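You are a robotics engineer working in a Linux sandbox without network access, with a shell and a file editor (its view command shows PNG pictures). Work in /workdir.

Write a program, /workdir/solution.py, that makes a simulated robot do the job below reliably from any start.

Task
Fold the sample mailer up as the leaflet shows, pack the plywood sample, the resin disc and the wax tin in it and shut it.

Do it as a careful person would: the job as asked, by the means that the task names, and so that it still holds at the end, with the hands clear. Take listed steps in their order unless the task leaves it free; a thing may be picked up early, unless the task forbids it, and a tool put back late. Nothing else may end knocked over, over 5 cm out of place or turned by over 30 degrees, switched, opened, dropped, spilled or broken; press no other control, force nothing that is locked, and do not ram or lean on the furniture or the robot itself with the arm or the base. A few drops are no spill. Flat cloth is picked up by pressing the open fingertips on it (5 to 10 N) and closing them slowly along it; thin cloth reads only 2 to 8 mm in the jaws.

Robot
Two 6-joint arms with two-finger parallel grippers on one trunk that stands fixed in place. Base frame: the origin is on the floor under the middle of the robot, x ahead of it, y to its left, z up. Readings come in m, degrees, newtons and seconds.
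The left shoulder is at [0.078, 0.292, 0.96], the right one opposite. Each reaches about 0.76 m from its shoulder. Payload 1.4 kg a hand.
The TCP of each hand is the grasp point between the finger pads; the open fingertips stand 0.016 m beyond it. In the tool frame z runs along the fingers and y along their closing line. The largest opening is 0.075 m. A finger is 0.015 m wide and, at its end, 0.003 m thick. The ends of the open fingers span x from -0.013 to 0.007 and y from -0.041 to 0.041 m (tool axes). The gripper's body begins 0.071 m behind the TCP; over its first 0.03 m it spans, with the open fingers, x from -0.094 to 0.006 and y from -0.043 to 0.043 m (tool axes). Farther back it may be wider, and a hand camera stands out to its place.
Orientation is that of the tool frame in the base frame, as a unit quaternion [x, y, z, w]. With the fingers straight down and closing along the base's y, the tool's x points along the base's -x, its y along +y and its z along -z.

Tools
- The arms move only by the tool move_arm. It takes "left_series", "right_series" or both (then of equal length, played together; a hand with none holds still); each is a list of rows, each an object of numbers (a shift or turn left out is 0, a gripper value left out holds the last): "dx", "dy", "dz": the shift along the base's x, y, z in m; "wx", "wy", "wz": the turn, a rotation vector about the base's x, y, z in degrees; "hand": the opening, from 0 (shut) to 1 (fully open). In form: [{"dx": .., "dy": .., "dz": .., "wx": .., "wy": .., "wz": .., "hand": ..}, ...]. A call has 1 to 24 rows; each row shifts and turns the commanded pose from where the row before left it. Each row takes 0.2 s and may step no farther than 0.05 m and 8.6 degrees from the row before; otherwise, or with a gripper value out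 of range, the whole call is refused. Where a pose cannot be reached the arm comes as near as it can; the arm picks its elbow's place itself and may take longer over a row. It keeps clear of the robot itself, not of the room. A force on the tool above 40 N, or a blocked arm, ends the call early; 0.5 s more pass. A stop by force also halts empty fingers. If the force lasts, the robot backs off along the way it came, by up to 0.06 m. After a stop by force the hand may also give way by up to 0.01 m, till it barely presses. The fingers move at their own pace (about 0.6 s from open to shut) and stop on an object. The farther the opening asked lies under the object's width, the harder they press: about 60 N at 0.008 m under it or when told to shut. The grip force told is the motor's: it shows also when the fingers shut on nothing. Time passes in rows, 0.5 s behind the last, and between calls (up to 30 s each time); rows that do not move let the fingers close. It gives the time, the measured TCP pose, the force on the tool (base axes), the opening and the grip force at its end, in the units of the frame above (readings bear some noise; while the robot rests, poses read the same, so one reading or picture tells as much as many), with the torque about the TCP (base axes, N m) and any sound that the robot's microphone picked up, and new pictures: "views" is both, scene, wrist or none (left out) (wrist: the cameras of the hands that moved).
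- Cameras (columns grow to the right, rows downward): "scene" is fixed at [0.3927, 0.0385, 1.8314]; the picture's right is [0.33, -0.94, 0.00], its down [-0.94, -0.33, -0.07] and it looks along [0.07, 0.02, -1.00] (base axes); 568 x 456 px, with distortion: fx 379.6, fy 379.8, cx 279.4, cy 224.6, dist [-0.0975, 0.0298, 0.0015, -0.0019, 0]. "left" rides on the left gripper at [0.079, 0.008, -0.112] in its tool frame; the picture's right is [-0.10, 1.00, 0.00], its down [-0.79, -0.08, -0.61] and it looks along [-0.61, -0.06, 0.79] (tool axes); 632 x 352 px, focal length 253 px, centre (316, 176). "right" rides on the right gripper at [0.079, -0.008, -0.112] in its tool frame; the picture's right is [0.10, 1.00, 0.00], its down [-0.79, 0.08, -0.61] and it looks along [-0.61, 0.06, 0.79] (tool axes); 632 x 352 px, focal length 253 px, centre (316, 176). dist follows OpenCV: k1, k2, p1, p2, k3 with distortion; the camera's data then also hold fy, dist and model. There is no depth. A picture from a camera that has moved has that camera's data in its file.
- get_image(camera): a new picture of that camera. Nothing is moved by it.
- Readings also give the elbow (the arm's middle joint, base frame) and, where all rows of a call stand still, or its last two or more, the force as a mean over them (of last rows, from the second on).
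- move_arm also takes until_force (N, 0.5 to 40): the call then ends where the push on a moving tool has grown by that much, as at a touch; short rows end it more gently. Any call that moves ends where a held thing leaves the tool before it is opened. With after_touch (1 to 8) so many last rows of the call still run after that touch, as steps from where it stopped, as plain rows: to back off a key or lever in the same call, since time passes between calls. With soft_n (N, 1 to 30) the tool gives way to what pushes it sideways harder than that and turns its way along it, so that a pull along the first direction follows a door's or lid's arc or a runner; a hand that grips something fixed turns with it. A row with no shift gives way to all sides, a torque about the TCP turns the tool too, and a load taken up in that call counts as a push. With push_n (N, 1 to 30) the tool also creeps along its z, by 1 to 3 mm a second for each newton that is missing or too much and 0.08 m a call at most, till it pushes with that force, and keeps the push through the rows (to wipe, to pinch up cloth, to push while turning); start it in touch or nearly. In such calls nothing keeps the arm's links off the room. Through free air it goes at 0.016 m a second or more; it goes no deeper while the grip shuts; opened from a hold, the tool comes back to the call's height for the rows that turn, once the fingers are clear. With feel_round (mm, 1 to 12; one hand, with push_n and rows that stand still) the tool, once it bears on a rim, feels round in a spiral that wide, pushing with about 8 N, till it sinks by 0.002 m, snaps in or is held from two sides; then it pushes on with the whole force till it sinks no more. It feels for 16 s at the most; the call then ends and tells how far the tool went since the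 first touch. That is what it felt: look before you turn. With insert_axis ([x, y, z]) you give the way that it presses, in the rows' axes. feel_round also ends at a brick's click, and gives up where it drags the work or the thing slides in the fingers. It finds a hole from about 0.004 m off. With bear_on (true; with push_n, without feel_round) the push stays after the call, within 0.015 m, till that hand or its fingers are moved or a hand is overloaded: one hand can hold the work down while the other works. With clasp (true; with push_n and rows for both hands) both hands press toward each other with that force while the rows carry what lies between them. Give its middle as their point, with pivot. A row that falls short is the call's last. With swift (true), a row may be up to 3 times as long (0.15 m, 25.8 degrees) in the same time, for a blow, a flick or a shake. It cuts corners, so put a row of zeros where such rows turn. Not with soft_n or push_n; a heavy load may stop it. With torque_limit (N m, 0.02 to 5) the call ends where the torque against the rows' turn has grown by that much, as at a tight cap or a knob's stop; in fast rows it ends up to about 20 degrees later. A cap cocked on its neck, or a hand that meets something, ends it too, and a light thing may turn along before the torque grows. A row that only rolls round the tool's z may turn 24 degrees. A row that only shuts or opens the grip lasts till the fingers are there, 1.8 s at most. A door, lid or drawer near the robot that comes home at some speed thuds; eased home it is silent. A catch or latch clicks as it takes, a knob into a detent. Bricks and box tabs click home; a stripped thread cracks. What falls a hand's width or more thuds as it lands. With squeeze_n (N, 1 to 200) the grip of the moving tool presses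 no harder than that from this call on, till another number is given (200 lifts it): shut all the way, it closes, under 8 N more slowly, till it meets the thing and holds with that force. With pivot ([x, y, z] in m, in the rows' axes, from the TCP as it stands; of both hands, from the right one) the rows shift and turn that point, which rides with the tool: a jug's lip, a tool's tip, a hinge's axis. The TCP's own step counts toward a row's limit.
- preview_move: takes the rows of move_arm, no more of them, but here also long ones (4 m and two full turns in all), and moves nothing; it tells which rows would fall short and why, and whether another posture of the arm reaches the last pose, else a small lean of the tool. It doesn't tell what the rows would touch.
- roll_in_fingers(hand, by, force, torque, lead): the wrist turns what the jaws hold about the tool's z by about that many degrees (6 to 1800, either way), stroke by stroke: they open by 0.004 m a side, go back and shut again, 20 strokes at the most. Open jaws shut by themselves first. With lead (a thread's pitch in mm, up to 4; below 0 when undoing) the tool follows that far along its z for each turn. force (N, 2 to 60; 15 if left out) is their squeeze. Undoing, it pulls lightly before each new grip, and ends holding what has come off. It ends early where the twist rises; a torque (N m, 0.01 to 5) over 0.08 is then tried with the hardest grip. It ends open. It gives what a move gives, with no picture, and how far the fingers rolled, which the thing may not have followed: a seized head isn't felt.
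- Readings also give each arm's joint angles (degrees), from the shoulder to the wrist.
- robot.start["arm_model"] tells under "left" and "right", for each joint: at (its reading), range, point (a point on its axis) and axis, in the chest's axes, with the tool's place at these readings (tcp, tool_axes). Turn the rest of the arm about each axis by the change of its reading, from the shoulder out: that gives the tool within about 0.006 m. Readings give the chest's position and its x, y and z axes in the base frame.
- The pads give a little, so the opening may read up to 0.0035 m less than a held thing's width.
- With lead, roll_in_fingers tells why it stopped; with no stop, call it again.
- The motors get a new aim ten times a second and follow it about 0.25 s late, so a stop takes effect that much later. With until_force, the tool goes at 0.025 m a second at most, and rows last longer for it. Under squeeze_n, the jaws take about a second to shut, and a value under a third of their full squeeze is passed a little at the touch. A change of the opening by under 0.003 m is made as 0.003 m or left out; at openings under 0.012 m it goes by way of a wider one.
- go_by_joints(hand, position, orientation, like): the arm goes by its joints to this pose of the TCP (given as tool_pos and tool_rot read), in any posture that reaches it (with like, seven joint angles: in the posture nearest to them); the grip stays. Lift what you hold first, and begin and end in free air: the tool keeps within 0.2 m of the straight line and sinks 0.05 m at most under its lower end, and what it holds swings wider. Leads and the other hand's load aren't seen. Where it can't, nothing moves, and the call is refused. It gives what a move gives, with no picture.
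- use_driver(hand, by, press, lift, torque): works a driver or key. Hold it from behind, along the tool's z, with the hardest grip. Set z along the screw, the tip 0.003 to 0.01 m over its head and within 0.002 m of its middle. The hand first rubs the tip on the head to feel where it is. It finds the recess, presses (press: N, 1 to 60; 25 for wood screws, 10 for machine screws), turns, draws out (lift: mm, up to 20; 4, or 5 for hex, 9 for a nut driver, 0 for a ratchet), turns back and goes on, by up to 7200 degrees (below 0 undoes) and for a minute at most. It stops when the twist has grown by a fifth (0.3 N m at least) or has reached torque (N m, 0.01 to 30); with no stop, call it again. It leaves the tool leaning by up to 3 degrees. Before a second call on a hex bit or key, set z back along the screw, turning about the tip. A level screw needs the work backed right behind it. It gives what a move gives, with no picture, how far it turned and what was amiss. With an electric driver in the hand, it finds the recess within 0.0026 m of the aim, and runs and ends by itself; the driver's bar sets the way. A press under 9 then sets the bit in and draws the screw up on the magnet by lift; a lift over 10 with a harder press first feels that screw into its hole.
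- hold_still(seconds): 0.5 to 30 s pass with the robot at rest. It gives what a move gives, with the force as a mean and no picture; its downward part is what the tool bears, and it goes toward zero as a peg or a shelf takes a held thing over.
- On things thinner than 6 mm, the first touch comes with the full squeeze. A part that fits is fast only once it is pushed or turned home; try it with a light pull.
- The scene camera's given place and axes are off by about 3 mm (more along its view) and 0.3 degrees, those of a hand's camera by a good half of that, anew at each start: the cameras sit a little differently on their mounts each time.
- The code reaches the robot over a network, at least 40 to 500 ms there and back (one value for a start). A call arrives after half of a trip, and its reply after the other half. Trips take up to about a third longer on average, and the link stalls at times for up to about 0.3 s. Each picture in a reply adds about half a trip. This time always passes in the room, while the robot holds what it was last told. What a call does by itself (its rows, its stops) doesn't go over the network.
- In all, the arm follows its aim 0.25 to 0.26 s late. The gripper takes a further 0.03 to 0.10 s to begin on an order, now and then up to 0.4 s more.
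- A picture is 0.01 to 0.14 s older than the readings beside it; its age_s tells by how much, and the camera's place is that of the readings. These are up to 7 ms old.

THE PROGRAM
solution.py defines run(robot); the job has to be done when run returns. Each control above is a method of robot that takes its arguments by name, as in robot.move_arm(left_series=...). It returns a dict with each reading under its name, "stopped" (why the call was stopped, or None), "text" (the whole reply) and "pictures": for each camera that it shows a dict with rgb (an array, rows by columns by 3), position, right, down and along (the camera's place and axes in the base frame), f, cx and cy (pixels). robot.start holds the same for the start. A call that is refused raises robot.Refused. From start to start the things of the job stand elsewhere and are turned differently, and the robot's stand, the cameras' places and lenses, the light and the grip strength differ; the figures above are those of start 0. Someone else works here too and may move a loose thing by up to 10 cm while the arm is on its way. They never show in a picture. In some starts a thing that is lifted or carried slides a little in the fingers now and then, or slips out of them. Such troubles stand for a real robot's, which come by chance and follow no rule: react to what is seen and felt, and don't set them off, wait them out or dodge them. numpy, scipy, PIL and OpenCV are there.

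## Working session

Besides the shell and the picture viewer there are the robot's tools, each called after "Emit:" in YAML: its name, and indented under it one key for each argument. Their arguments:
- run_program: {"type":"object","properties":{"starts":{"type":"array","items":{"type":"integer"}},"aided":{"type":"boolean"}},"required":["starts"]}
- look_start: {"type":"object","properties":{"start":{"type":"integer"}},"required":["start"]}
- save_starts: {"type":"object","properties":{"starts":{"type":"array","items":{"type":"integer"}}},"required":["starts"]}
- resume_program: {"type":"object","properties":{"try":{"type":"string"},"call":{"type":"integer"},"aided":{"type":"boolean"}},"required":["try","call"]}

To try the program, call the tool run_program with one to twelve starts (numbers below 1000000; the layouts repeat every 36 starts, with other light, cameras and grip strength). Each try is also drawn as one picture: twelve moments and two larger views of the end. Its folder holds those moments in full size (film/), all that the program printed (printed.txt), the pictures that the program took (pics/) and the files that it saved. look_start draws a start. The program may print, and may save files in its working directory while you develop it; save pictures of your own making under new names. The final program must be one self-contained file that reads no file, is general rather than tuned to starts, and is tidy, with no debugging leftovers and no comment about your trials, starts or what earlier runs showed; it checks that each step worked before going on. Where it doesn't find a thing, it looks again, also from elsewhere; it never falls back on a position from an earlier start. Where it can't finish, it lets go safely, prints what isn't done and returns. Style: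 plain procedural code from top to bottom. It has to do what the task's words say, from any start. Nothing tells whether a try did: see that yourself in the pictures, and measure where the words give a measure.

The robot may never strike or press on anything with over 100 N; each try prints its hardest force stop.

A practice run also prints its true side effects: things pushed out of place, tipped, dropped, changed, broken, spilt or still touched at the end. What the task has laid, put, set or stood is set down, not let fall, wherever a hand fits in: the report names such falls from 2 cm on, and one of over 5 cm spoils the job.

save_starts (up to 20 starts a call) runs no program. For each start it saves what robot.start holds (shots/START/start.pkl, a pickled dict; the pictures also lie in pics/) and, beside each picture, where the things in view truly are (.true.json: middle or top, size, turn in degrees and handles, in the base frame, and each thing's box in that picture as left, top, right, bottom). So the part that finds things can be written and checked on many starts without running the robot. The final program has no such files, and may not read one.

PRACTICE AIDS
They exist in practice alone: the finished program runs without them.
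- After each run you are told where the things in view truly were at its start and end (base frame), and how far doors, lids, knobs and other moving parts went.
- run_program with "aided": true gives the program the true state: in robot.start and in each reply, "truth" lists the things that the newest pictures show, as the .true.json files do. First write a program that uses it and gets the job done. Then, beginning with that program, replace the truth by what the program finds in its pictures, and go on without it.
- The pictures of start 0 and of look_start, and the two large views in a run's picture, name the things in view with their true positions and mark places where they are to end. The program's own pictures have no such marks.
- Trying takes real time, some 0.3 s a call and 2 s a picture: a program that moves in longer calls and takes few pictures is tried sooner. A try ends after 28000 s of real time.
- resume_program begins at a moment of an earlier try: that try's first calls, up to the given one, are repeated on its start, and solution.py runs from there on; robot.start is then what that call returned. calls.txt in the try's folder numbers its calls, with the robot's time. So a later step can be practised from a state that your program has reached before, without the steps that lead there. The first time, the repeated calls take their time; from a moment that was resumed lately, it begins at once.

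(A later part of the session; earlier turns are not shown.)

```bash
cd /workdir && cat src/b_see.py src/d_find.py
```

```text
# ---------------------------------------------------------------- seeing
# One state vector, with its covariance, holds the mailer's pose and creases, the offsets of each arm's joints, the
# errors of the cameras' mounts, and the play that is new in each picture. Every picture refines it.

POSE = slice(0, 3)
FOLDS = slice(3, 19)
OFFSETS = {"left": slice(19, 25), "right": slice(25, 31)}
MOUNT = {"left": slice(31, 37), "right": slice(37, 43), "scene": slice(43, 49)}
PLAY = slice(49, 55)


def start_state():
    spread = np.zeros(55)
    spread[POSE], spread[FOLDS], spread[PLAY] = (10, 10, 3), 0.3, (0.3, 0.3, 0.3, 0.6, 0.6, 0.6)
    spread[MOUNT["scene"]] = 0.3, 0.3, 0.3, 3, 3, 4
    for hand in HANDS:
        spread[OFFSETS[hand]] = 0.5, 0.5, 0.7, 2, 2, 2.5
        spread[MOUNT[hand]] = 0.2, 0.2, 0.2, 1.6, 1.6, 1.6
    S.update(x=np.zeros(55), cov=np.diag(spread ** 2), grey={}, sighted=set())


def folds():
    return dict(zip(CREASES, S["x"][FOLDS]))


def reset(index, value, spread):
    S["x"][index] = value
    S["cov"][index, :] = S["cov"][:, index] = 0
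    S["cov"][index, index] = spread ** 2


def expect(angles, spread):
    """Says where creases should stand now, and how sure that is."""
    for name, angle in angles.items():
        reset(FOLDS.start + CREASES.index(name), angle, spread)


def may_have_slid(distance, angle):
    S["cov"][POSE, POSE] += np.diag([distance, distance, angle]) ** 2


def mailer_frame():
    x, y, yaw = S["x"][POSE]
    return turn([0, 0, yaw]), np.array([x, y, TABLE])


def joints(hand):
    return np.delete(np.array(S["reply"][hand + "_joint angles"], float), 2)


def read_pose(hand):
    reply = S["reply"]
    return np.array(reply[hand + "_tool_pos"]) * 1000, Rotation.from_quat(reply[hand + "_tool_rot"]).as_matrix()


def true_arm(hand):
    """The arm as it truly stands: its reading, put right by the joints' offsets."""
    position, tool = read_pose(hand)
    plain, plain_tool, _, _ = forward(hand, joints(hand))
    true, true_tool, points, axes = forward(hand, joints(hand) + S["x"][OFFSETS[hand]])
    return position + true - plain, true_tool @ plain_tool.T @ tool, points, axes


def camera(name, picture):
    """Where the camera truly is, and the twists (state index, axis, point) by which the state moves it."""
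    axes = np.array([picture["right"], picture["down"], picture["along"]], float).T
    place, mount, twists = np.array(picture["position"]) * 1000, S["x"][MOUNT[name]], []
    if name in HANDS:
        position, tool = read_pose(name)
        true, true_tool, points, joint_axes = true_arm(name)
        play = S["x"][PLAY]
        r = turn(play[:3]) @ true_tool @ tool.T
        place, axes = true + play[3:] + r @ (place - position), r @ axes
        twists += [(OFFSETS[name].start + j, joint_axes[j], points[j]) for j in range(6)]
        twists += [(PLAY.start + j, np.eye(3)[j % 3], true if j < 3 else None) for j in range(6)]
    twists += [(MOUNT[name].start + j, axes[:, j % 3], place if j < 3 else None) for j in range(6)]
    return {"place": place + axes @ mount[3:], "axes": axes @ turn(mount[:3]), "twists": twists,
            "f": np.array([picture["f"], picture.get("fy", picture["f"])]),
            "centre": np.array([picture["cx"], picture["cy"]]), "dist": picture.get("dist"),
            "shape": picture["rgb"].shape[:2]}


def project(cam, points):
    local = (points - cam["place"]) @ cam["axes"]
    flat = local[..., :2] / np.maximum(local[..., 2:], 5.0)
    if cam["dist"] is not None:
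        k1, k2, p1, p2, k3 = cam["dist"]
        x, y = flat[..., 0], flat[..., 1]
        r2 = np.minimum(x * x + y * y, 1.6)
        gain = 1 + k1 * r2 + k2 * r2 ** 2 + k3 * r2 ** 3
        flat = np.stack([x * gain + 2 * p1 * x * y + p2 * (r2 + 2 * x * x),
                         y * gain + p1 * (r2 + 2 * y * y) + 2 * p2 * x * y], -1)
    return flat * cam["f"] + cam["centre"]


def sample(image, pixels):
    pixels = np.clip(pixels, -9000, 9000).astype(np.float32)
    return cv2.remap(image, pixels[..., 0], pixels[..., 1], cv2.INTER_LINEAR, borderValue=np.nan)


def paint(mask, cam, points, convex=True):
    """Fills the picture of a polygon, or of a convex body, as far as it lies before the camera."""
    depth = (points - cam["place"]) @ cam["axes"][:, 2] - 10
    kept = []
    for i in range(len(points)):
        if depth[i] >= 0:
            kept.append(points[i])
        for j in range(i) if convex else [(i + 1) % len(points)]:
            if depth[i] * depth[j] < 0:
                kept.append(points[i] + (points[j] - points[i]) * depth[i] / (depth[i] - depth[j]))
    if len(kept) > 2:
        pixels = np.round(np.clip(project(cam, np.array(kept)), -20000, 20000) * 4).astype(np.int32)
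        cv2.fillPoly(mask, [cv2.convexHull(pixels) if convex else pixels], 1, shift=2)


def robot_mask(name, cam):
    """The pixels that the robot's own arms may cover."""
    mask = np.zeros(cam["shape"], np.uint8)
    ball = np.array([[x, y, z] for x in (-1, 0, 1) for y in (-1, 0, 1) for z in (-1, 0, 1) if (x + y + z) % 2], float)
    ball /= np.linalg.norm(ball, axis=1)[:, None]
    for hand in HANDS:
        position, tool, points, axes = true_arm(hand)
        for piece in hand_hulls(S["reply"][hand + "_opening"] * 1000):
            paint(mask, cam, position + (piece + (hand != name) * 3 * np.sign(piece - piece.mean(0))) @ tool.T)
        if hand != name:
            rods = [(points[1], points[2], 55), (points[2], points[3], 55), (points[3], points[4], 70),
                    (points[4], position + tool @ [-44, 0, -110], 50),
                    (points[4], points[4] + 65 * SIDE[hand] * axes[4], 48),
                    (position + tool @ [0, 0, -125], position + tool @ [85, 0, -118], 22)]
            for a, b, radius in rods:
                paint(mask, cam, np.vstack([a + radius * ball, b + radius * ball]))
    if name in HANDS:
        mask[255:, 170:470] = 1
    else:
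        paint(mask, cam, np.array([[x, y, z] for x in (-130, 168) for y in (-400, 400) for z in (850, 920)], float))
    return cv2.dilate(mask, np.ones((9, 9) if name in HANDS else (3, 3))) > 0


def view_of(name, picture):
    """A picture's camera and its logarithmic colours, NaN behind the robot."""
    cam = camera(name, picture)
    logs = np.log(cv2.GaussianBlur(picture["rgb"].astype(np.float32), (0, 0), 0.7) + 2)
    logs[robot_mask(name, cam)] = np.nan
    return {"name": name, "cam": cam, "logs": logs}


def from_above(view, xs, ys, height=0.0):
    """The view's colours on a level grid: rows along x, columns along y."""
    points = np.stack([*np.meshgrid(xs, ys, indexing="ij"), np.full((len(xs), len(ys)), TABLE + height)], -1)
    logs = sample(view["logs"], project(view["cam"], points))
    logs[(points - view["cam"]["place"]) @ view["cam"]["axes"][:, 2] < 25] = np.nan
    return logs


def hues(view, logs):
    """How much redder than blue, and greener than red, these colours are than the table: the same in shade."""
    if view["name"] not in S["grey"]:
        table = from_above(view, np.arange(360, 550, 4), np.arange(-440, 440, 4)).reshape(-1, 3)
        table = table[table.min(1) > 3.4] @ np.array([[1, -1], [0, 1], [-1, 0]])
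        if len(table) < 300:
            return np.zeros((2, *logs.shape[:-1]), np.float32) * np.nan
        S["grey"][view["name"]] = np.median(table[abs(table[:, 0] - np.percentile(table[:, 0], 15)) < 0.13], 0)
    red, green = S["grey"][view["name"]].astype(np.float32)
    return logs[..., 0] - logs[..., 2] - red, logs[..., 1] - logs[..., 0] - green


def card_map(view, logs):
    """1 on card, 0 on the grey table, NaN behind the robot."""
    card = np.clip(hues(view, logs)[0] / 0.38, 0, 1)
    card[logs.max(-1) < 3] = 0
    return card


def silhouette(cam, angles):
    """The pixels that the mailer covers with its creases at these angles, and the panels' frames."""
    r, origin = mailer_frame()
    frames = [(r @ a, r @ b + origin) for a, b in panel_frames(angles).values()]
    mask = np.zeros(cam["shape"], np.uint8)
    for (a, b), (_, _, _, corners) in zip(frames, PANELS.values()):
        for face in (-CARD / 2, CARD / 2):
            paint(mask, cam, (corners + [0, 0, face]) @ a.T + b, convex=False)
    return mask, frames


def outline(cam):
    """The points of the mailer's outline in this view: places, pixels, outward directions, sample numbers."""
    mask, frames = silhouette(cam, folds())
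    turns, shifts = np.array([a for a, _ in frames])[EDGE_PANEL], np.array([b for _, b in frames])[EDGE_PANEL]
    points = np.einsum("nij,nj->ni", turns, EDGE) + shifts
    outward, face = np.einsum("nij,nj->ni", turns, EDGE_NORMAL), turns[:, :, 2]
    pixels = project(cam, points)
    along = project(cam, points + np.cross(face, outward)) - pixels
    stride = np.linalg.norm(along, axis=1) + 1e-9
    normals = np.c_[along[:, 1], -along[:, 0]] / stride[:, None]
    normals *= np.sign(((project(cam, points + outward) - pixels) * normals).sum(1))[:, None]
    points = points + face * CARD / 2 * np.sign(((project(cam, points + face) - pixels) * normals).sum(1))[:, None]
    pixels = project(cam, points)
    beyond = sample(mask.astype(np.float32), pixels[:, None] + normals[:, None] * np.array([2.5, 5])[:, None])
    seen = np.flatnonzero((beyond.max(1) < 0.3) & ((points - cam["place"]) @ cam["axes"][:, 2] > 25) & (stride > 0.1))
    return points[seen], pixels[seen], normals[seen], seen


def slopes(cam, points, pixels, normals, seen):
    """How far each outline point moves along its direction, in pixels, for each element of the state."""
    gradient = np.stack([((project(cam, points + 0.1 * e) - pixels) * normals).sum(1) / 0.1 for e in np.eye(3)], 1)
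    r, origin = mailer_frame()
    frames = panel_frames(folds())
    table = np.zeros((len(points), len(S["x"])))
    table[:, :2] = gradient[:, :2]
    table[:, 2] = np.radians(np.cross(points - origin, gradient)[:, 2])
    for k, name in enumerate(CREASES):
        (a, b), (_, point, axis, _) = frames[name], PANELS[name]
        lever = points - origin - r @ (a @ point + b)
        table[:, FOLDS.start + k] = np.radians(np.cross(lever, gradient) @ (r @ a @ axis)) * CARRIED[k, seen]
    for index, axis, point in cam["twists"]:
        table[:, index] = -(gradient @ axis if point is None else np.radians(np.cross(points - point, gradient) @ axis))
    return table


def find_edges(card, pixels, normals, reach):
    """The nearest step from card to no card along each direction, within reach: its distance and strength."""
    steps = np.arange(-reach.max() - 2, reach.max() + 2.1, 0.5)
    profile = sample(card, pixels[:, None] + steps[None, :, None] * normals[:, None])
    drop, steps = np.nan_to_num(profile[:, :-8] - profile[:, 8:]), steps[4:-4]
    best = (drop * (abs(steps) <= reach[:, None]) * (1 - 0.3 * abs(steps) / reach[:, None])).argmax(1)
    strength = drop[np.arange(len(best)), best] * (abs(steps[best]) <= reach)
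    weight = np.clip(drop - 0.6 * strength[:, None], 0, 1) * (abs(np.arange(len(steps)) - best[:, None]) < 7)
    return (weight * steps).sum(1) / (weight.sum(1) + 1e-9), strength


def refine(name, picture, card, prior, reaches):
    """Fits the state to the picture's edges. Returns the information matrix and the matched share and count."""
    inverse_cov = np.linalg.inv(S["cov"])
    information, share, count = inverse_cov, 0.0, 0
    for limit in reaches:
        cam = camera(name, picture)
        points, pixels, normals, seen = outline(cam)
        if len(seen) < 8:
            return inverse_cov, 0.0, 0
        table = slopes(cam, points, pixels, normals, seen)
        reach = np.clip(2.5 * np.sqrt(((table @ S["cov"]) * table).sum(1)) + 2, 3, limit)
        gap, strength = find_edges(card, pixels, normals, reach)
        found, step = strength > 0.35, np.zeros(len(prior))
        for _ in range(4):
            weight = found * 0.3 / (1 + ((gap - table @ step) / np.maximum(0.8, reach / 4)) ** 2)
            information = inverse_cov + table.T @ (table * weight[:, None])
            step = np.linalg.solve(information, table.T @ (weight * gap) + inverse_cov @ (prior - S["x"]))
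        S["x"] = S["x"] + step
        visible = np.isfinite(sample(card, pixels[:, None] + normals[:, None] * np.array([-3, 3])[:, None]).sum(1))
        count = int((found & (abs(gap - table @ step) < 1.8)).sum())
        share = count / max(1, visible.sum())
    return information, share, count


def rough_aim(name, picture, card):
    """A first guess at a wrist's offsets, from a search for the turn that puts card inside the outline."""
    cam = camera(name, picture)
    points, pixels, normals, seen = outline(cam)
    table = slopes(cam, points, pixels, normals, seen)[:, OFFSETS[name]][:, 3:]
    guesses = np.stack(np.meshgrid(*[np.arange(-7, 7.1, 1.0)] * 3), -1).reshape(-1, 3)
    moved = pixels + (guesses @ table.T)[..., None] * normals
    score = np.nansum(sample(card, moved - 6 * normals) - sample(card, moved + 6 * normals), 1)
    S["x"][OFFSETS[name]][3:] += guesses[np.argmax(score - 0.2 * (guesses ** 2).sum(1))]


def sight_fingers(hand, picture):
    """Finds how the camera sits on its mount, from where the open fingers show in its picture."""
    dark = -np.log(cv2.GaussianBlur(picture["rgb"].astype(np.float32).mean(2), (0, 0), 0.6) + 8)
    position, tool, _, _ = true_arm(hand)
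    shift = S["x"][MOUNT[hand]][3:]
    for reach in (10.0, 7.0, 4.0, 3.0, 2.0):
        cam, points, normals = camera(hand, picture), [], []
        for side in (1, -1):
            corners = position + (FINGER_END + [0, S["reply"][hand + "_opening"] * 500, 0]) * [1, side, 1] @ tool.T
            pixels = project(cam, corners)
            ring = cv2.convexHull(pixels.astype(np.float32), returnPoints=False)[:, 0]
            for i, j in zip(ring, np.roll(ring, -1)):
                run, length = pixels[j] - pixels[i], np.linalg.norm(pixels[j] - pixels[i])
                count = max(1, int(length / 3)) if min(i, j) < 4 else 0
                points += [corners[i] + (corners[j] - corners[i]) * (k + 0.5) / count for k in range(count)]
                normals += [np.array([run[1], -run[0]]) / length] * count
        points, normals = np.array(points), np.array(normals)
        pixels = project(cam, points)
        table = np.stack([((project(cam, points - axis) - pixels) * normals).sum(1) for axis in cam["axes"].T], 1)
        gap, strength = find_edges(dark, pixels, normals, np.full(len(points), reach))
        weight = (strength > 0.15) / (1 + (gap / (reach / 2)) ** 2)
        shift += np.linalg.solve(table.T @ (table * weight[:, None]) + 0.2 * np.eye(3),
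                                 table.T @ (weight * gap) - 0.2 * shift)
    for j in range(3):
        reset(MOUNT[hand].start + 3 + j, shift[j], 0.5 if weight.mean() > 0.5 else 1.6)


def use_picture(name, picture):
    """Refines the state from one picture; says which share of the outline in view lay where it should."""
    first = name in HANDS and name not in S["sighted"]
    for j, spread in enumerate((0.3, 0.3, 0.3, 0.6, 0.6, 0.6)):
        reset(PLAY.start + j, 0.0, spread)
    if first:
        sight_fingers(name, picture)
    view = view_of(name, picture)
    card, prior = card_map(view, view["logs"]), S["x"].copy()
    if first:
        rough_aim(name, picture, card)
    information, share, count = refine(name, picture, card, prior, (24, 18, 13, 9, 6, 4, 3, 3))
    if share < 0.5 or count < 20:
        S["x"] = prior
        return 0.0
    S["cov"] = np.linalg.inv(information)
    S["sighted"].add(name)
    return share


def best_guess(pictures, guesses):
    """The one of these sets of angles that covers far more card and less table than the present ones do, if any."""
    scores = np.zeros(len(guesses) + 1)
    for name, picture in pictures.items():
        view = view_of(name, picture)
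        cam = view["cam"]
        area = min(np.linalg.norm(cam["place"] - mailer_frame()[1]) / cam["f"][0], 1.5) ** 2
        evidence = area * np.nan_to_num(2 * card_map(view, view["logs"]) - 1)
        scores += [evidence[silhouette(cam, {**folds(), **guess})[0] > 0].sum() for guess in [{}, *guesses]]
    if scores.max() > scores[0] + 350:
        note('guess', guesses[scores[1:].argmax()], round(scores.max() - scores[0]))
        return guesses[scores[1:].argmax()]
    return None


def belief():
    return {"x": S["x"].copy(), "cov": S["cov"].copy()}


def use_pictures(pictures, guesses):
    """Refines the state from several pictures; says which share of the outline was matched in the first."""
    before = belief()
    shares = [use_picture(name, picture) for name, picture in pictures.items()]
    guess = guesses and best_guess(pictures, guesses)
    if guess:
        S.update(before)
        expect(guess, 6)
        shares = [use_picture(name, picture) for name, picture in pictures.items()]
    return shares[0]


def photo(name):
    reply = S["robot"].get_image(camera=name)
    S["clicks"] += reply["text"].count("click")
    return reply["pictures"][name]


def shoot(name):
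    return view_of(name, photo(name))


def look(*names, guesses=()):
    """Takes new pictures and refines the state from them; returns the share of outline matched in the first.

    guesses are the ways in which creases may stand if the last step went wrong. A mailer that is not where it
    was is sought all over the table."""
    pictures, before = {name: photo(name) for name in names}, belief()
    share = use_pictures(pictures, guesses)
    if names[0] != "scene" and share < 0.6:
        S.update(before)
        may_have_slid(6, 2)
        return look("scene", *names, guesses=guesses)
    if names[0] == "scene" and share < 0.8:
        near = belief()
        S.update(before)
        if find_mailer(view_of("scene", pictures["scene"])) > 0.3:
            anew = use_pictures(pictures, guesses)
            note('sought', S["x"][POSE], round(anew, 2), 'near', near["x"][POSE], round(share, 2))
            if anew > max(0.8, share + 0.1):
                return anew
        S.update(near)
    return share


# ---------------------------------------------------------------- finding things on the table

PLY, DISC, TIN = "plywood sample", "resin disc", "wax tin"
SIZE = {PLY: (45, 70), DISC: (44, 44), TIN: (48, 48)}
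HEIGHT = {PLY: 18, DISC: 16, TIN: 18}
CELL = 4.0
XS, YS = np.arange(0, 930, CELL), np.arange(-660, 661, CELL)


def filled(shape, polygons):
    """A mask of polygons that are given in rows and columns."""
    mask = np.zeros(shape, np.uint8)
    for polygon in polygons:
        cv2.fillPoly(mask, [np.round(polygon[:, 1::-1] * 8).astype(np.int32)], 1, shift=3)
    return mask


def shadow_of_mailer(cam, yaw, height=0.0):
    """The mailer's panels as the camera sees them against a level plane, counted from the mailer's origin."""
    origin, r = mailer_frame()[1], turn([0, 0, yaw])
    eye, polygons = cam["place"] - origin, []
    for (a, b), (_, _, _, corners) in zip(panel_frames(folds()).values(), PANELS.values()):
        points = (corners @ a.T + b) @ r.T
        polygons.append(eye + (points - eye) * (eye[2] - height) / np.maximum(eye[2] - points[:, 2:], 15))
    return polygons


def find_mailer(view):
    """Searches the whole table for the mailer's outline and sets its pose; returns how well it fits, up to 1."""
    logs = from_above(view, XS, YS)
    evidence = np.nan_to_num(2 * card_map(view, logs) - 1)
    evidence[(XS < S.get("edge", 0))[:, None] | np.zeros(len(YS), bool)] = 0
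    evidence, best = np.pad(evidence, 70), (-1.0,)
    for yaw in range(-180, 180, 4):
        inside = filled((141, 141), [polygon / CELL + 70 for polygon in shadow_of_mailer(view["cam"], yaw)])
        ring = cv2.dilate(inside, np.ones((11, 11))) - inside
        score = cv2.matchTemplate(evidence, np.float32(inside / inside.sum() - ring / ring.sum()), cv2.TM_CCORR) / 2
        i, j = np.unravel_index(score.argmax(), score.shape)
        best = max(best, (score[i, j], XS[i], YS[j], yaw))
    for index, spread in enumerate((6, 6, 3)):
        reset(index, best[1 + index], spread)
    return best[0]


def find_table_edge(views):
    """The x of the table's front edge: where the table's grey gives way to the floor and the robot's base."""
    xs, ys, votes = np.arange(130, 420, 2.0), np.arange(-440, 441, CELL), 0
    for view in views:
        logs = from_above(view, xs, ys)
        red = hues(view, logs)[0]
        grey = abs(red) < 0.11
        level = np.median(logs[..., 1][grey & (xs > 330)[:, None]])
        votes += np.where(grey & (abs(logs[..., 1] - level) < 0.45), 1, np.where(red < 0.32, -1, 0)).sum(1)
    return xs[np.cumsum(votes).argmin()]


def find_leaflet(view):
    """A mask of the table where the leaflet stands."""
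    logs = from_above(view, XS, YS)
    red, far = hues(view, logs)[0], (XS > 500)[:, None]
    level = np.median(logs[..., 1][(abs(red) < 0.11) & (abs(XS - 480) < 90)[:, None] & (abs(YS) < 400)])
    white = cv2.morphologyEx(np.uint8(far & (logs[..., 1] > level + 0.3) & (red < 0.25)), cv2.MORPH_OPEN,
                             np.ones((3, 3)))
    count, labels, stats, _ = cv2.connectedComponentsWithStats(cv2.dilate(white, np.ones((5, 5))))
    if count < 2 or stats[1:, 4].max() < 600:
        return np.zeros(white.shape, np.uint8)
    cells = np.argwhere((labels == 1 + stats[1:, 4].argmax()) & (white > 0))
    return filled(white.shape, [cv2.convexHull(cells.astype(np.int32))[:, 0].astype(float)])


def footprint(item, yaw):
    """The item's outline about its middle."""
    width, length = SIZE[item]
    if item == PLY:
        points = np.array([[-1, -1], [1, -1], [1, 1], [-1, 1]]) * [width / 2, length / 2]
    else:
        points = np.array([[cos(a), sin(a)] for a in range(0, 360, 15)]) * width / 2
    return points @ turn([0, 0, yaw])[:2, :2].T


def free_room(without=()):
    """For each cell of the table, the distance to the leaflet or the nearest sample."""
    taken = S["leaflet"] | filled(S["leaflet"].shape, [(footprint(item, yaw) + [x - XS[0], y - YS[0]]) / CELL
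                                                       for item, (x, y, yaw) in S["items"].items()
                                                       if item not in without])
    return np.minimum(cv2.distanceTransform(1 - taken, cv2.DIST_L2, 5), 500) * CELL


def room_at(room, places):
    """The free room at places that are given as complex numbers."""
    return room[np.clip(np.round((places.real - XS[0]) / CELL).astype(int), 0, len(XS) - 1),
                np.clip(np.round((places.imag - YS[0]) / CELL).astype(int), 0, len(YS) - 1)]


def item_map(item, view, xs, ys, height):
    """On a level grid, 1 where the colour is the item's, else 0, and NaN behind the robot."""
    logs = from_above(view, xs, ys, height)
    red, green = hues(view, logs)
    if item == TIN:
        return np.clip((green - 0.15) / 0.3, 0, 1) * (logs[..., 1] > 3.3)
    if item == DISC:
        return np.clip((-green - 0.26) / 0.15, 0, 1) * (red > 0.5) * (logs[..., 0] > 3.6)
    corner, step = mailer_frame()[1] - [xs[0], ys[0], 0], xs[1] - xs[0]
    card = filled(red.shape, [(polygon + corner) / step
                              for polygon in shadow_of_mailer(view["cam"], S["x"][POSE][2], height)])
    card = cv2.dilate(card, np.ones((int(4 / step) * 2 + 1,) * 2)) > 0
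    wood = np.where(card, (red + green - 0.255) / 0.05, (red - 0.12) / 0.15)
    return np.clip(wood, 0, 1) * (green > -0.36) * (red > 0.12) * (logs[..., 0] > 3.4)


def fit_item(item, view, near, reach, step, level, hidden):
    """The best match of an item's outline within reach of a place: its score, up to 1, and its x, y and yaw."""
    half, middle = int(66 / step), level + HEIGHT[item] / 2
    xs, ys = (np.arange(centre - reach - 66, centre + reach + 66.5, step) for centre in near[:2])
    evidence = np.nan_to_num(item_map(item, view, xs, ys, middle), nan=hidden).astype(np.float32)
    eye, best = view["cam"]["place"] - [*near[:2], TABLE], (-1.0,)
    places = xs[:, None] + 1j * ys
    usable = ((room_at(free_room(SIZE), places) > 15) & (places.real > S["edge"])
              & (abs(places - 60 - 300j * np.sign(ys)) < 730))
    for yaw in [0] if item != PLY else np.arange(-90, 90, 6) if hidden == 0 else near[2] + np.arange(-8, 9):
        rims = [eye[:2] + (footprint(item, yaw) - eye[:2]) * (eye[2] - middle) / max(eye[2] - z, 20)
                for z in (level, level + HEIGHT[item])]
        hull = cv2.convexHull(np.float32(np.vstack(rims)))[:, 0]
        inside = filled((2 * half + 1,) * 2, [hull * (1 - step / 50) / step + half])
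        ring = cv2.dilate(inside, cv2.getStructuringElement(cv2.MORPH_ELLIPSE, (int(9 / step) * 2 + 1,) * 2)) - inside
        score = cv2.matchTemplate(evidence, np.float32(inside / inside.sum() - ring / ring.sum()), cv2.TM_CCORR)
        score *= usable[half:-half, half:-half]
        i, j = np.unravel_index(score.argmax(), score.shape)
        best = max(best, (score[i, j], xs[i + half], ys[j + half], yaw))
    return best[0], np.array(best[1:], float)


def find_item(item, view, near=(440, 0), reach=560, level=0.0):
    """Where an item lies in this view: how well it fits, up to 1, and its x, y and yaw."""
    score, place = fit_item(item, view, near, reach, 3.0, level, 0.0)
    return score, fit_item(item, view, place, 12, 1.0, level, 0.5)[1]
```

```bash
cd /workdir && cat src/e_arrange.py src/g_pack.py
```

```text
# ---------------------------------------------------------------- arranging the table

HAND_FOR = {PLY: "right", DISC: "right", TIN: "left"}
PACKING_LEAN = {PLY: 31, DISC: 39, TIN: 25}
GRASP_HEIGHT = 7.0
MIDDLE = 45j
FRICTION_RADIUS = 135.0
WORK_X = 397.0


def pose_at(place, height, tool, opening=0.0):
    """The pose with the fingertips at this height over a place of the table."""
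    return np.array([*place[:2], TABLE + height]) - tool @ TIP, tool, opening


def bearing_of(hand, place):
    return np.degrees(np.arctan2(place[1] - 300 * SIDE[hand], place[0] - 60))


def aside(hand, x=300, y=390):
    return pose_at((x, y * SIDE[hand]), 200, held(-75 * SIDE[hand], 8, 180), 75)


def way_to(hand, pose, height):
    """Up to a height, across with the wrist turning the way it can, and down to the pose."""
    start, end = (shifted(p, [0, 0, max(0, TABLE + height - (p[0] + p[1] @ TIP)[2])]) for p in (aimed(hand), pose))
    tool = forward(hand, (inverse(hand, *start[:2]) + inverse(hand, *end[:2])) / 2)[1]
    return [start, ((start[0] + end[0]) / 2, tool, start[2]), end, pose]


def travel(hand, pose, height=70, speed=200):
    return go(hand, *way_to(hand, pose, height), speed=speed)


def sweep_views():
    """Views of the whole table by all cameras, with the hands out of the way, and again from other places."""
    for x, y in ((300, 390), (260, 520), (450, 330), (250, 230)):
        move(250, **{hand: way_to(hand, aside(hand, x, y), 200) for hand in HANDS})
        yield [shoot(name) for name in ("scene", *HANDS)]


def search_mailer():
    for views in sweep_views():
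        before = belief()
        if find_mailer(views[0]) > 0.3 and look("scene") > 0.6:
            return views
        S.update(before)
    raise Trouble("the mailer is not to be seen")


def search_items(items):
    missing = list(items)
    for views in sweep_views():
        for item in list(missing):
            score, place = max((find_item(item, view) for view in views), key=lambda found: found[0])
            if score > 0.45:
                S["items"][item] = place
                missing.remove(item)
        if not missing:
            return
    raise Trouble(f"the {missing[0]} is not to be seen")


def survey():
    """Finds the mailer, the table's edge, the leaflet and the samples, and learns how the wrists truly stand."""
    views = search_mailer()
    S["leaflet"] = find_leaflet(views[0])
    middle = mailer_frame()[1] + mailer_frame()[0] @ [0, MIDDLE.imag, 0]
    for height, out, turned in ((130, 170, 0), (70, 160, 35)):
        paths = {}
        for hand in HANDS:
            place = np.array([np.clip(middle[0] - 110 + 2 * turned, 260, 430), np.clip(middle[1], -60, 110) + out * SIDE[hand]])
            heading = np.degrees(np.arctan2(*(middle[:2] - place)[::-1]))
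            paths[hand] = [pose_at(place, height, held(np.clip(heading, -85, 85), 8, 180), 75)]
        move(250, **paths)
        look(*HANDS)
    S["edge"] = find_table_edge(next(sweep_views()))
    search_items(SIZE)


def grasp_for(item, place, leans):
    """The heading and lean with which the hand can take or put the item at this place, or None."""
    hand, room = HAND_FOR[item], free_room([item])
    bearing = bearing_of(hand, place)
    if item == PLY:
        headings = sorted((place[2] + 90, place[2] - 90), key=lambda heading: abs(wrap(heading - bearing)))
    else:
        headings = [bearing - SIDE[hand] * angle for angle in (60, 30, 0, 90, -30, -60)]
    for least in (14, 4):
        for lean in leans:
            for heading in headings:
                tool = held(heading, lean, heading + 180)
                fingers = complex(*place[:2]) + np.array([37j, -37j]) * np.exp(1j * np.radians(heading))
                if room_at(room, fingers).min() > least and all(
                        reachable(hand, pose_at(place, height, tool)) for height in (0, 65)):
                    return heading, lean
    return None


def draw_near(item):
    """Hooks the fingers behind an item that lies too far away, and draws it towards the shoulder."""
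    hand, place = HAND_FOR[item], S["items"][item]
    bearing = bearing_of(hand, place)
    tool, outward = held(bearing - 90 * SIDE[hand], 52, bearing + 180), np.array([cos(bearing), sin(bearing), 0])
    behind = place + outward * ((footprint(item, place[2]) @ outward[:2]).max() + 24)
    if margin(hand, pose_at(behind, 35, tool)) < 0:
        raise Trouble(f"the {item} lies out of reach")
    travel(hand, pose_at(behind, 8, tool), 40)
    go(hand, pose_at(behind - 130 * outward, 8, tool), speed=80)
    go(hand, pose_at(behind - 115 * outward, 70, tool))
    S["items"][item] = place - 120 * outward


def holds(item):
    return -6 < S["reply"][HAND_FOR[item] + "_opening"] * 1000 - SIZE[item][0] < 4


def pick(item, leans):
    """Takes an item off the table; returns the lean of the grasp, or None where no grasp of these leans reaches it."""
    hand, opening = HAND_FOR[item], SIZE[item][0] + 26
    for _ in range(6):
        grasp = grasp_for(item, S["items"][item], leans)
        if grasp is None:
            return None
        tool = held(grasp[0], grasp[1], grasp[0] + 180)
        travel(hand, pose_at(S["items"][item], 60, tool, opening), 70)
        score, place = find_item(item, shoot(hand), S["items"][item], 130)
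        say(f'see {item} {score:.2f} {place} was {S["items"][item]} grasp {grasp}')
        if score < 0.4:
            search_items([item])
            continue
        moved, S["items"][item] = place - S["items"][item], place
        twist = wrap(2 * moved[2]) / 2
        if np.hypot(*moved[:2]) > 22 or abs(twist) > 15:
            continue
        tool = turn([0, 0, twist]) @ tool
        if go(hand, pose_at(place, 32, tool, opening), pose_at(place, GRASP_HEIGHT, tool, opening), speed=90):
            go(hand, pose_at(place, GRASP_HEIGHT, tool), squeeze_n=25)
            go(hand, pose_at(place, 36, tool), speed=90)
            say(f'lifted {item}', hand)
            if holds(item):
                return grasp[1]
        go(hand, pose_at(place, GRASP_HEIGHT + 4, tool, opening), pose_at(place, 60, tool, opening), squeeze_n=200)
    raise Trouble(f"the {item} cannot be picked up")


def release(item, play):
    """Lowers the item till it stands, and opens the fingers by so much."""
    hand = HAND_FOR[item]
    press(hand, 6, 3)
    go(hand, (*aimed(hand)[:2], SIZE[item][0] + play), squeeze_n=200)


def park(item):
    """Puts an item aside, clear of the folding, and turned so that it is easy to pack."""
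    hand = HAND_FOR[item]
    for _ in range(5):
        lean = pick(item, (PACKING_LEAN[item], 15, 0, 30, 40, -15, -28))
        if lean is None:
            draw_near(item)
            continue
        room, first = free_room([item]), max(S["edge"] + 65, 380 if item == PLY else 330)
        r, origin = mailer_frame()
        blank = (EDGE @ r.T + origin)[:, :2]
        for place in [(x, y * SIDE[hand], 90) for y in (410, 470) for x in np.arange(first, 560, 20)]:
            grasp = grasp_for(item, place, [lean])
            if (room_at(room, np.array(complex(*place[:2]))) > 80 and np.linalg.norm(blank - place[:2], axis=1).min() > 55
                    and grasp and grasp_for(item, place, [PACKING_LEAN[item]])):
                break
        else:
            place, grasp = S["items"][item], None
        tool = held(grasp[0], lean, grasp[0] + 180) if grasp else aimed(hand)[1]
        travel(hand, pose_at(place, GRASP_HEIGHT + 5, tool), 36, 150)
        if holds(item):
            release(item, 20)
            let_go(hand, 55)
            S["items"][item] = np.array(place, float)
            say(f'parked {item} {place}', hand)
            return
        go(hand, (*aimed(hand)[:2], 75), squeeze_n=200)
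        search_items([item])
    raise Trouble(f"the {item} cannot be put aside")


def edge_pushes():
    """All pushes on the flat blank's rim, as complex numbers counted from its middle.

    Returns the rim, and for each push the finger's place, the outward direction there, the blank's shift and turn
    for each mm of the finger's way, and the length of that way."""
    room = cv2.distanceTransform(1 - filled((600, 600), [panel[3] + 300 for panel in PANELS.values()]), cv2.DIST_L2, 5)
    free = room[tuple(np.round(EDGE + 18 * EDGE_NORMAL + 300).astype(int).T[:2])] > 16
    points, outward = EDGE @ [1, 1j, 0] - MIDDLE, EDGE_NORMAL @ [1, 1j, 0]
    straight = (np.roll(outward, 2) / np.roll(outward, -2)).real > 0.85
    chosen, slant, length = (grid.ravel() for grid in np.meshgrid(
        np.flatnonzero(free & straight)[::4], (-16, 0, 16), (12, 25, 42, 65, 95, 130, 175, 230)))
    force = -outward[chosen] * np.exp(1j * np.radians(slant))
    spin = (points[chosen].conj() * force).imag / FRICTION_RADIUS ** 2 + 1e-9
    speed = abs(force + 1j * spin * points[chosen])
    return points[free][::6], points[chosen] + 4 * outward[chosen], outward[chosen], force / speed, spin / speed, length


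RIM, PUSH_AT, PUSH_OUT, PUSH_SHIFT, PUSH_SPIN, PUSH_LENGTH = edge_pushes()


def pushed(middle, facing, shares):
    """The blank's middle and facing after these shares of each push, and the finger's place."""
    spin = np.exp(1j * PUSH_SPIN * PUSH_LENGTH * np.array(shares)[:, None])
    middles = middle + facing * PUSH_SHIFT * (spin - 1) / (1j * PUSH_SPIN)
    return middles, facing * spin, middles + facing * spin * PUSH_AT


def rate_pushes(middle, facing, goal, room):
    """The blank's middle and facing after each push, and how far it then is from the goal; infinite if unsafe."""
    middles, facings, fingers = pushed(middle, facing, (0, 0.25, 0.5, 0.75, 1))
    fingers[0] += 12 * facing * PUSH_OUT
    gaps = room_at(room, middles[..., None] + facings[..., None] * RIM).min(2)
    arm = fingers - 60 - 300j * np.sign(fingers[2].imag)
    outward = (np.diff(fingers, axis=0) / arm[1:]).real * abs(arm[1:]) / abs(np.diff(fingers, axis=0))
    safe = ((gaps.min(0) >= min(14, gaps[0, 0])) & (middles.real.min(0) > min(S["edge"] + 70, middle.real - 2))
            & (fingers.real.min(0) > max(S["edge"] + 16, 235)) & (room_at(room, fingers).min(0) > 45)
            & (abs(arm[1:]) < 530 - 100 * outward).all(0) & (abs(arm) < 640).all(0))
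    away = np.hypot(abs((middles[-1] - goal).real + 0.6j * (middles[-1] - goal).imag), 220 * np.angle(facings[-1] * 1j))
    return middles[-1], facings[-1], np.where(safe, away, np.inf)


def push_tool(hand, track):
    """An attitude in which the fingertips trail the wrist all along this track, so that they cannot dig in."""
    way = (track[-1] - track[0]) / abs(track[-1] - track[0])
    arm = track.mean() - 60 - 300j * SIDE[hand]
    runs = np.gradient(track) / abs(np.gradient(track))
    for back in (0, 14, 28, 40):
        lean = 24 * way - back * arm / abs(arm)
        for heading in sorted(-SIDE[hand] * np.array([25, 70, 115]), key=lambda a: abs(wrap(a - np.angle(way, deg=True)))):
            tool = held(heading, min(abs(lean), 48), np.angle(lean, deg=True))
            trail = ((tool @ [-44, 0, -180]) @ [1, 1j, 0] / runs).real
            if trail.min() > 35 and all(reachable(hand, pose_at((z.real, z.imag), height, tool))
                                        for z in track[[0, len(track) // 2, -1]] for height in (0, 60)):
                return tool
    return None


def plan_push(goal):
    """The push that, with the best one after it, takes the blank nearest to its goal."""
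    r, origin = mailer_frame()
    facing, room = complex(*r[:2, 0]), free_room()
    middle = complex(*origin[:2]) + facing * MIDDLE
    middles, facings, first = rate_pushes(middle, facing, goal, room)
    order = np.argsort(first)[:np.isfinite(first).sum()]
    order = np.r_[order[:50], order[50:650:6]]
    costs = [0.25 * first[k] + min(first[k], rate_pushes(middles[k], facings[k], goal, room)[2].min() + 5) for k in order]
    for k in order[np.argsort(costs)]:
        middles, facings, fingers = pushed(middle, facing, np.linspace(0, 1, int(PUSH_LENGTH[k] / 45) + 2))
        track = np.r_[fingers[0, k] + 12 * facing * PUSH_OUT[k], fingers[:, k]]
        hand = "left" if track.mean().imag > 0 else "right"
        tool = push_tool(hand, track)
        if tool is not None:
            end = middles[-1, k] - facings[-1, k] * MIDDLE
            return hand, tool, np.c_[track.real, track.imag], (end.real, end.imag, np.angle(facings[-1, k], deg=True))
    raise Trouble("the hands cannot get at the blank")


def blank_goal():
    """The pose for the flat blank: before the robot with the lid away, between the table's edge and the leaflet."""
    leaflet = XS[S["leaflet"][:, abs(YS) < 110].any(1)].min(initial=900)
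    return np.array([max(min(WORK_X, leaflet - 266), S["edge"] + 92), 0, -90])


def slide_blank():
    """Pushes the flat blank by its rim till it lies at its goal."""
    goal = blank_goal()
    for _ in range(24):
        off = S["x"][POSE] - goal
        if abs(off[0]) < 9 and abs(off[1]) < 20 and abs(wrap(off[2])) < 3:
            S["x"][2] = wrap(S["x"][2])
            return
        hand, tool, track, end = plan_push(complex(*goal[:2]) - 1j * MIDDLE)
        paths = {hand: way_to(hand, pose_at(track[0], 7, tool), 60)}
        if abs(aimed(OTHER[hand])[0][1]) < 380:
            go(OTHER[hand], aside(OTHER[hand]), speed=250)
        move(200, **paths)
        press(hand, 7, 3)
        level, lead = (aimed(hand)[0] + tool @ TIP)[2] - TABLE, np.zeros(2)
        lowest = level - 5
        for place in track[2:]:
            if not go(hand, pose_at(place + lead, level, tool), speed=110):
                break
            miss = pose_at(place, level, tool)[0] - true_arm(hand)[0]
            lead = np.clip(lead + 0.8 * miss[:2], -15, 15)
            level = max(lowest, level + np.clip((lift_force(hand) - 7) / 4, -1.5, 3))
        go(hand, shifted((*true_arm(hand)[:2], 0.0), [0, 0, 60]))
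        S["x"][POSE] = end
        may_have_slid(12, 6)
        if not look("scene"):
            search_mailer()
        look(hand)
        say(f'{hand} planned {np.array(end)} est {S["x"][POSE]}')
    raise Trouble("the blank will not go to its place")


# ---------------------------------------------------------------- packing

PLACE_IN_BOX = {PLY: (54, 1), DISC: (-55, 19), TIN: (-7, -10)}


def in_box(place):
    """A place on the table, with its yaw, in the mailer's frame."""
    r, origin = mailer_frame()
    return np.array([*(r.T @ ([*place[:2], TABLE] - origin))[:2], wrap(2 * (place[2] - S["x"][POSE][2])) / 2])


def look_in_box(hand, items):
    """Looks into the box from its end, and notes where these items lie in it, as far as they are seen there."""
    travel(hand, at(hand, (50, -38, 110), held(180, 17, -90), 75), 110)
    may_have_slid(2, 1)
    look(hand)
    view = shoot(hand)
    for item in items:
        score, place = find_item(item, view, mailer_frame()[1], 75, CARD)
        say(f'in box {item} {score:.2f} {in_box(place)}')
        if score > 0.45 and (abs(in_box(place)[:2]) < (80, 35)).all():
            S["packed"][item] = in_box(place)
    things()
    go(hand, at(hand, (190, -45, 110), held(130, 20, -45), 70))


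def place_for(item):
    """The place in the box, near the usual one, where the item and the fingers keep clear of what lies there."""
    half = SIZE[item][0] / 2
    outline = np.vstack([footprint(item, 0), [[s * (half + 8), y] for s in (1, -1) for y in (-10, 8)]])
    others = [np.float32(footprint(other, yaw) + [x, y]) for other, (x, y, yaw) in S["packed"].items()]

    def merit(place):
        room = [-cv2.pointPolygonTest(other, tuple(point), True) for other in others for point in outline + place]
        return min([5, *room]) - 0.04 * np.linalg.norm(place - np.array(PLACE_IN_BOX[item]))

    ys = [y for y in range(-13, 20) if SIZE[item][1] / 2 - 37 <= y <= 41 - SIZE[item][1] / 2]
    return max([PLACE_IN_BOX[item], *[(x, y) for x in range(-55, 56, 2) for y in ys[::2]]], key=merit)


def put_in(item):
    """Carries the item in the hand into the box and sets it down; False if it slips on the way."""
    hand, lean = HAND_FOR[item], PACKING_LEAN[item]
    travel(hand, at(hand, (300, -18, 36), tilted(0, lean)), 36, 150)
    go(hand, at(hand, (185, -18, 36), tilted(0, lean)))
    may_have_slid(2, 1)
    look(hand)
    if not holds(item):
        return False
    tip = true_arm(hand)[0] + true_arm(hand)[1] @ TIP
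    score, place = find_item(item, shoot(hand), tip, 24, tip[2] - TABLE - GRASP_HEIGHT)
    off = (in_box(place) - in_box(tip))[1] * (score > 0.35)
    say(f'in hand {item} {score:.2f} {off:.1f}', hand); things()
    if abs(off) > 12:
        return False
    x, y = np.array(place_for(item)) * [-SIDE[hand], 1] - [0, off]
    tool = tilted(-np.sign(x) * np.interp(abs(x), [30, 54], [0, 11]), lean)
    go(hand, at(hand, (160, -18, 86), tool), at(hand, (x, -12, 86), tool))
    for shift in (0, 4, -4, 7):
        go(hand, at(hand, (x + shift, y, 76), tool))
        if not holds(item):
            return False
        follow(hand, [at(hand, (x + shift, y, z), tool) for z in (56, 36, 24, 16)], speed=70)
        say(f'lowered at {x + shift:.0f} {y:.0f}', hand)
        if tip_of(hand)[2] < 21:
            break
    release(item, 6)
    say('released', hand)
    x, y, _ = tip_of(hand)
    S["packed"][item] = np.array([-SIDE[hand] * x, y + off, 0])
    opening = aimed(hand)[2]
    go(hand, at(hand, (x, y, 45), tool, opening), at(hand, (x, y - 4, 90), tool, opening), speed=90)
    go(hand, at(hand, (max(x, 30), -35, 110), tilted(0, 25), opening))
    return True


def set_down(item):
    """Puts an item that is still in the hand on the table beside the box."""
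    hand = HAND_FOR[item]
    if holds(item):
        travel(hand, at(hand, (300, -18, GRASP_HEIGHT + 8), tilted(0, PACKING_LEAN[item])), 36, 150)
        release(item, 20)
        let_go(hand, 55)
    go(hand, (*aimed(hand)[:2], 75), squeeze_n=200)


def pack(item):
    hand = HAND_FOR[item]
    for _ in range(6):
        if pick(item, [PACKING_LEAN[item]]) is None:
            park(item)
            continue
        if not put_in(item):
            set_down(item)
        look_in_box(hand, {*S["packed"]} - {PLY} | {item} - ({PLY} & {*S["packed"]}))
        if item in S["packed"]:
            del S["items"][item]
            go(hand, aside(hand), speed=250)
            return
        search_items([item])
    raise Trouble(f"the {item} cannot be packed")
```

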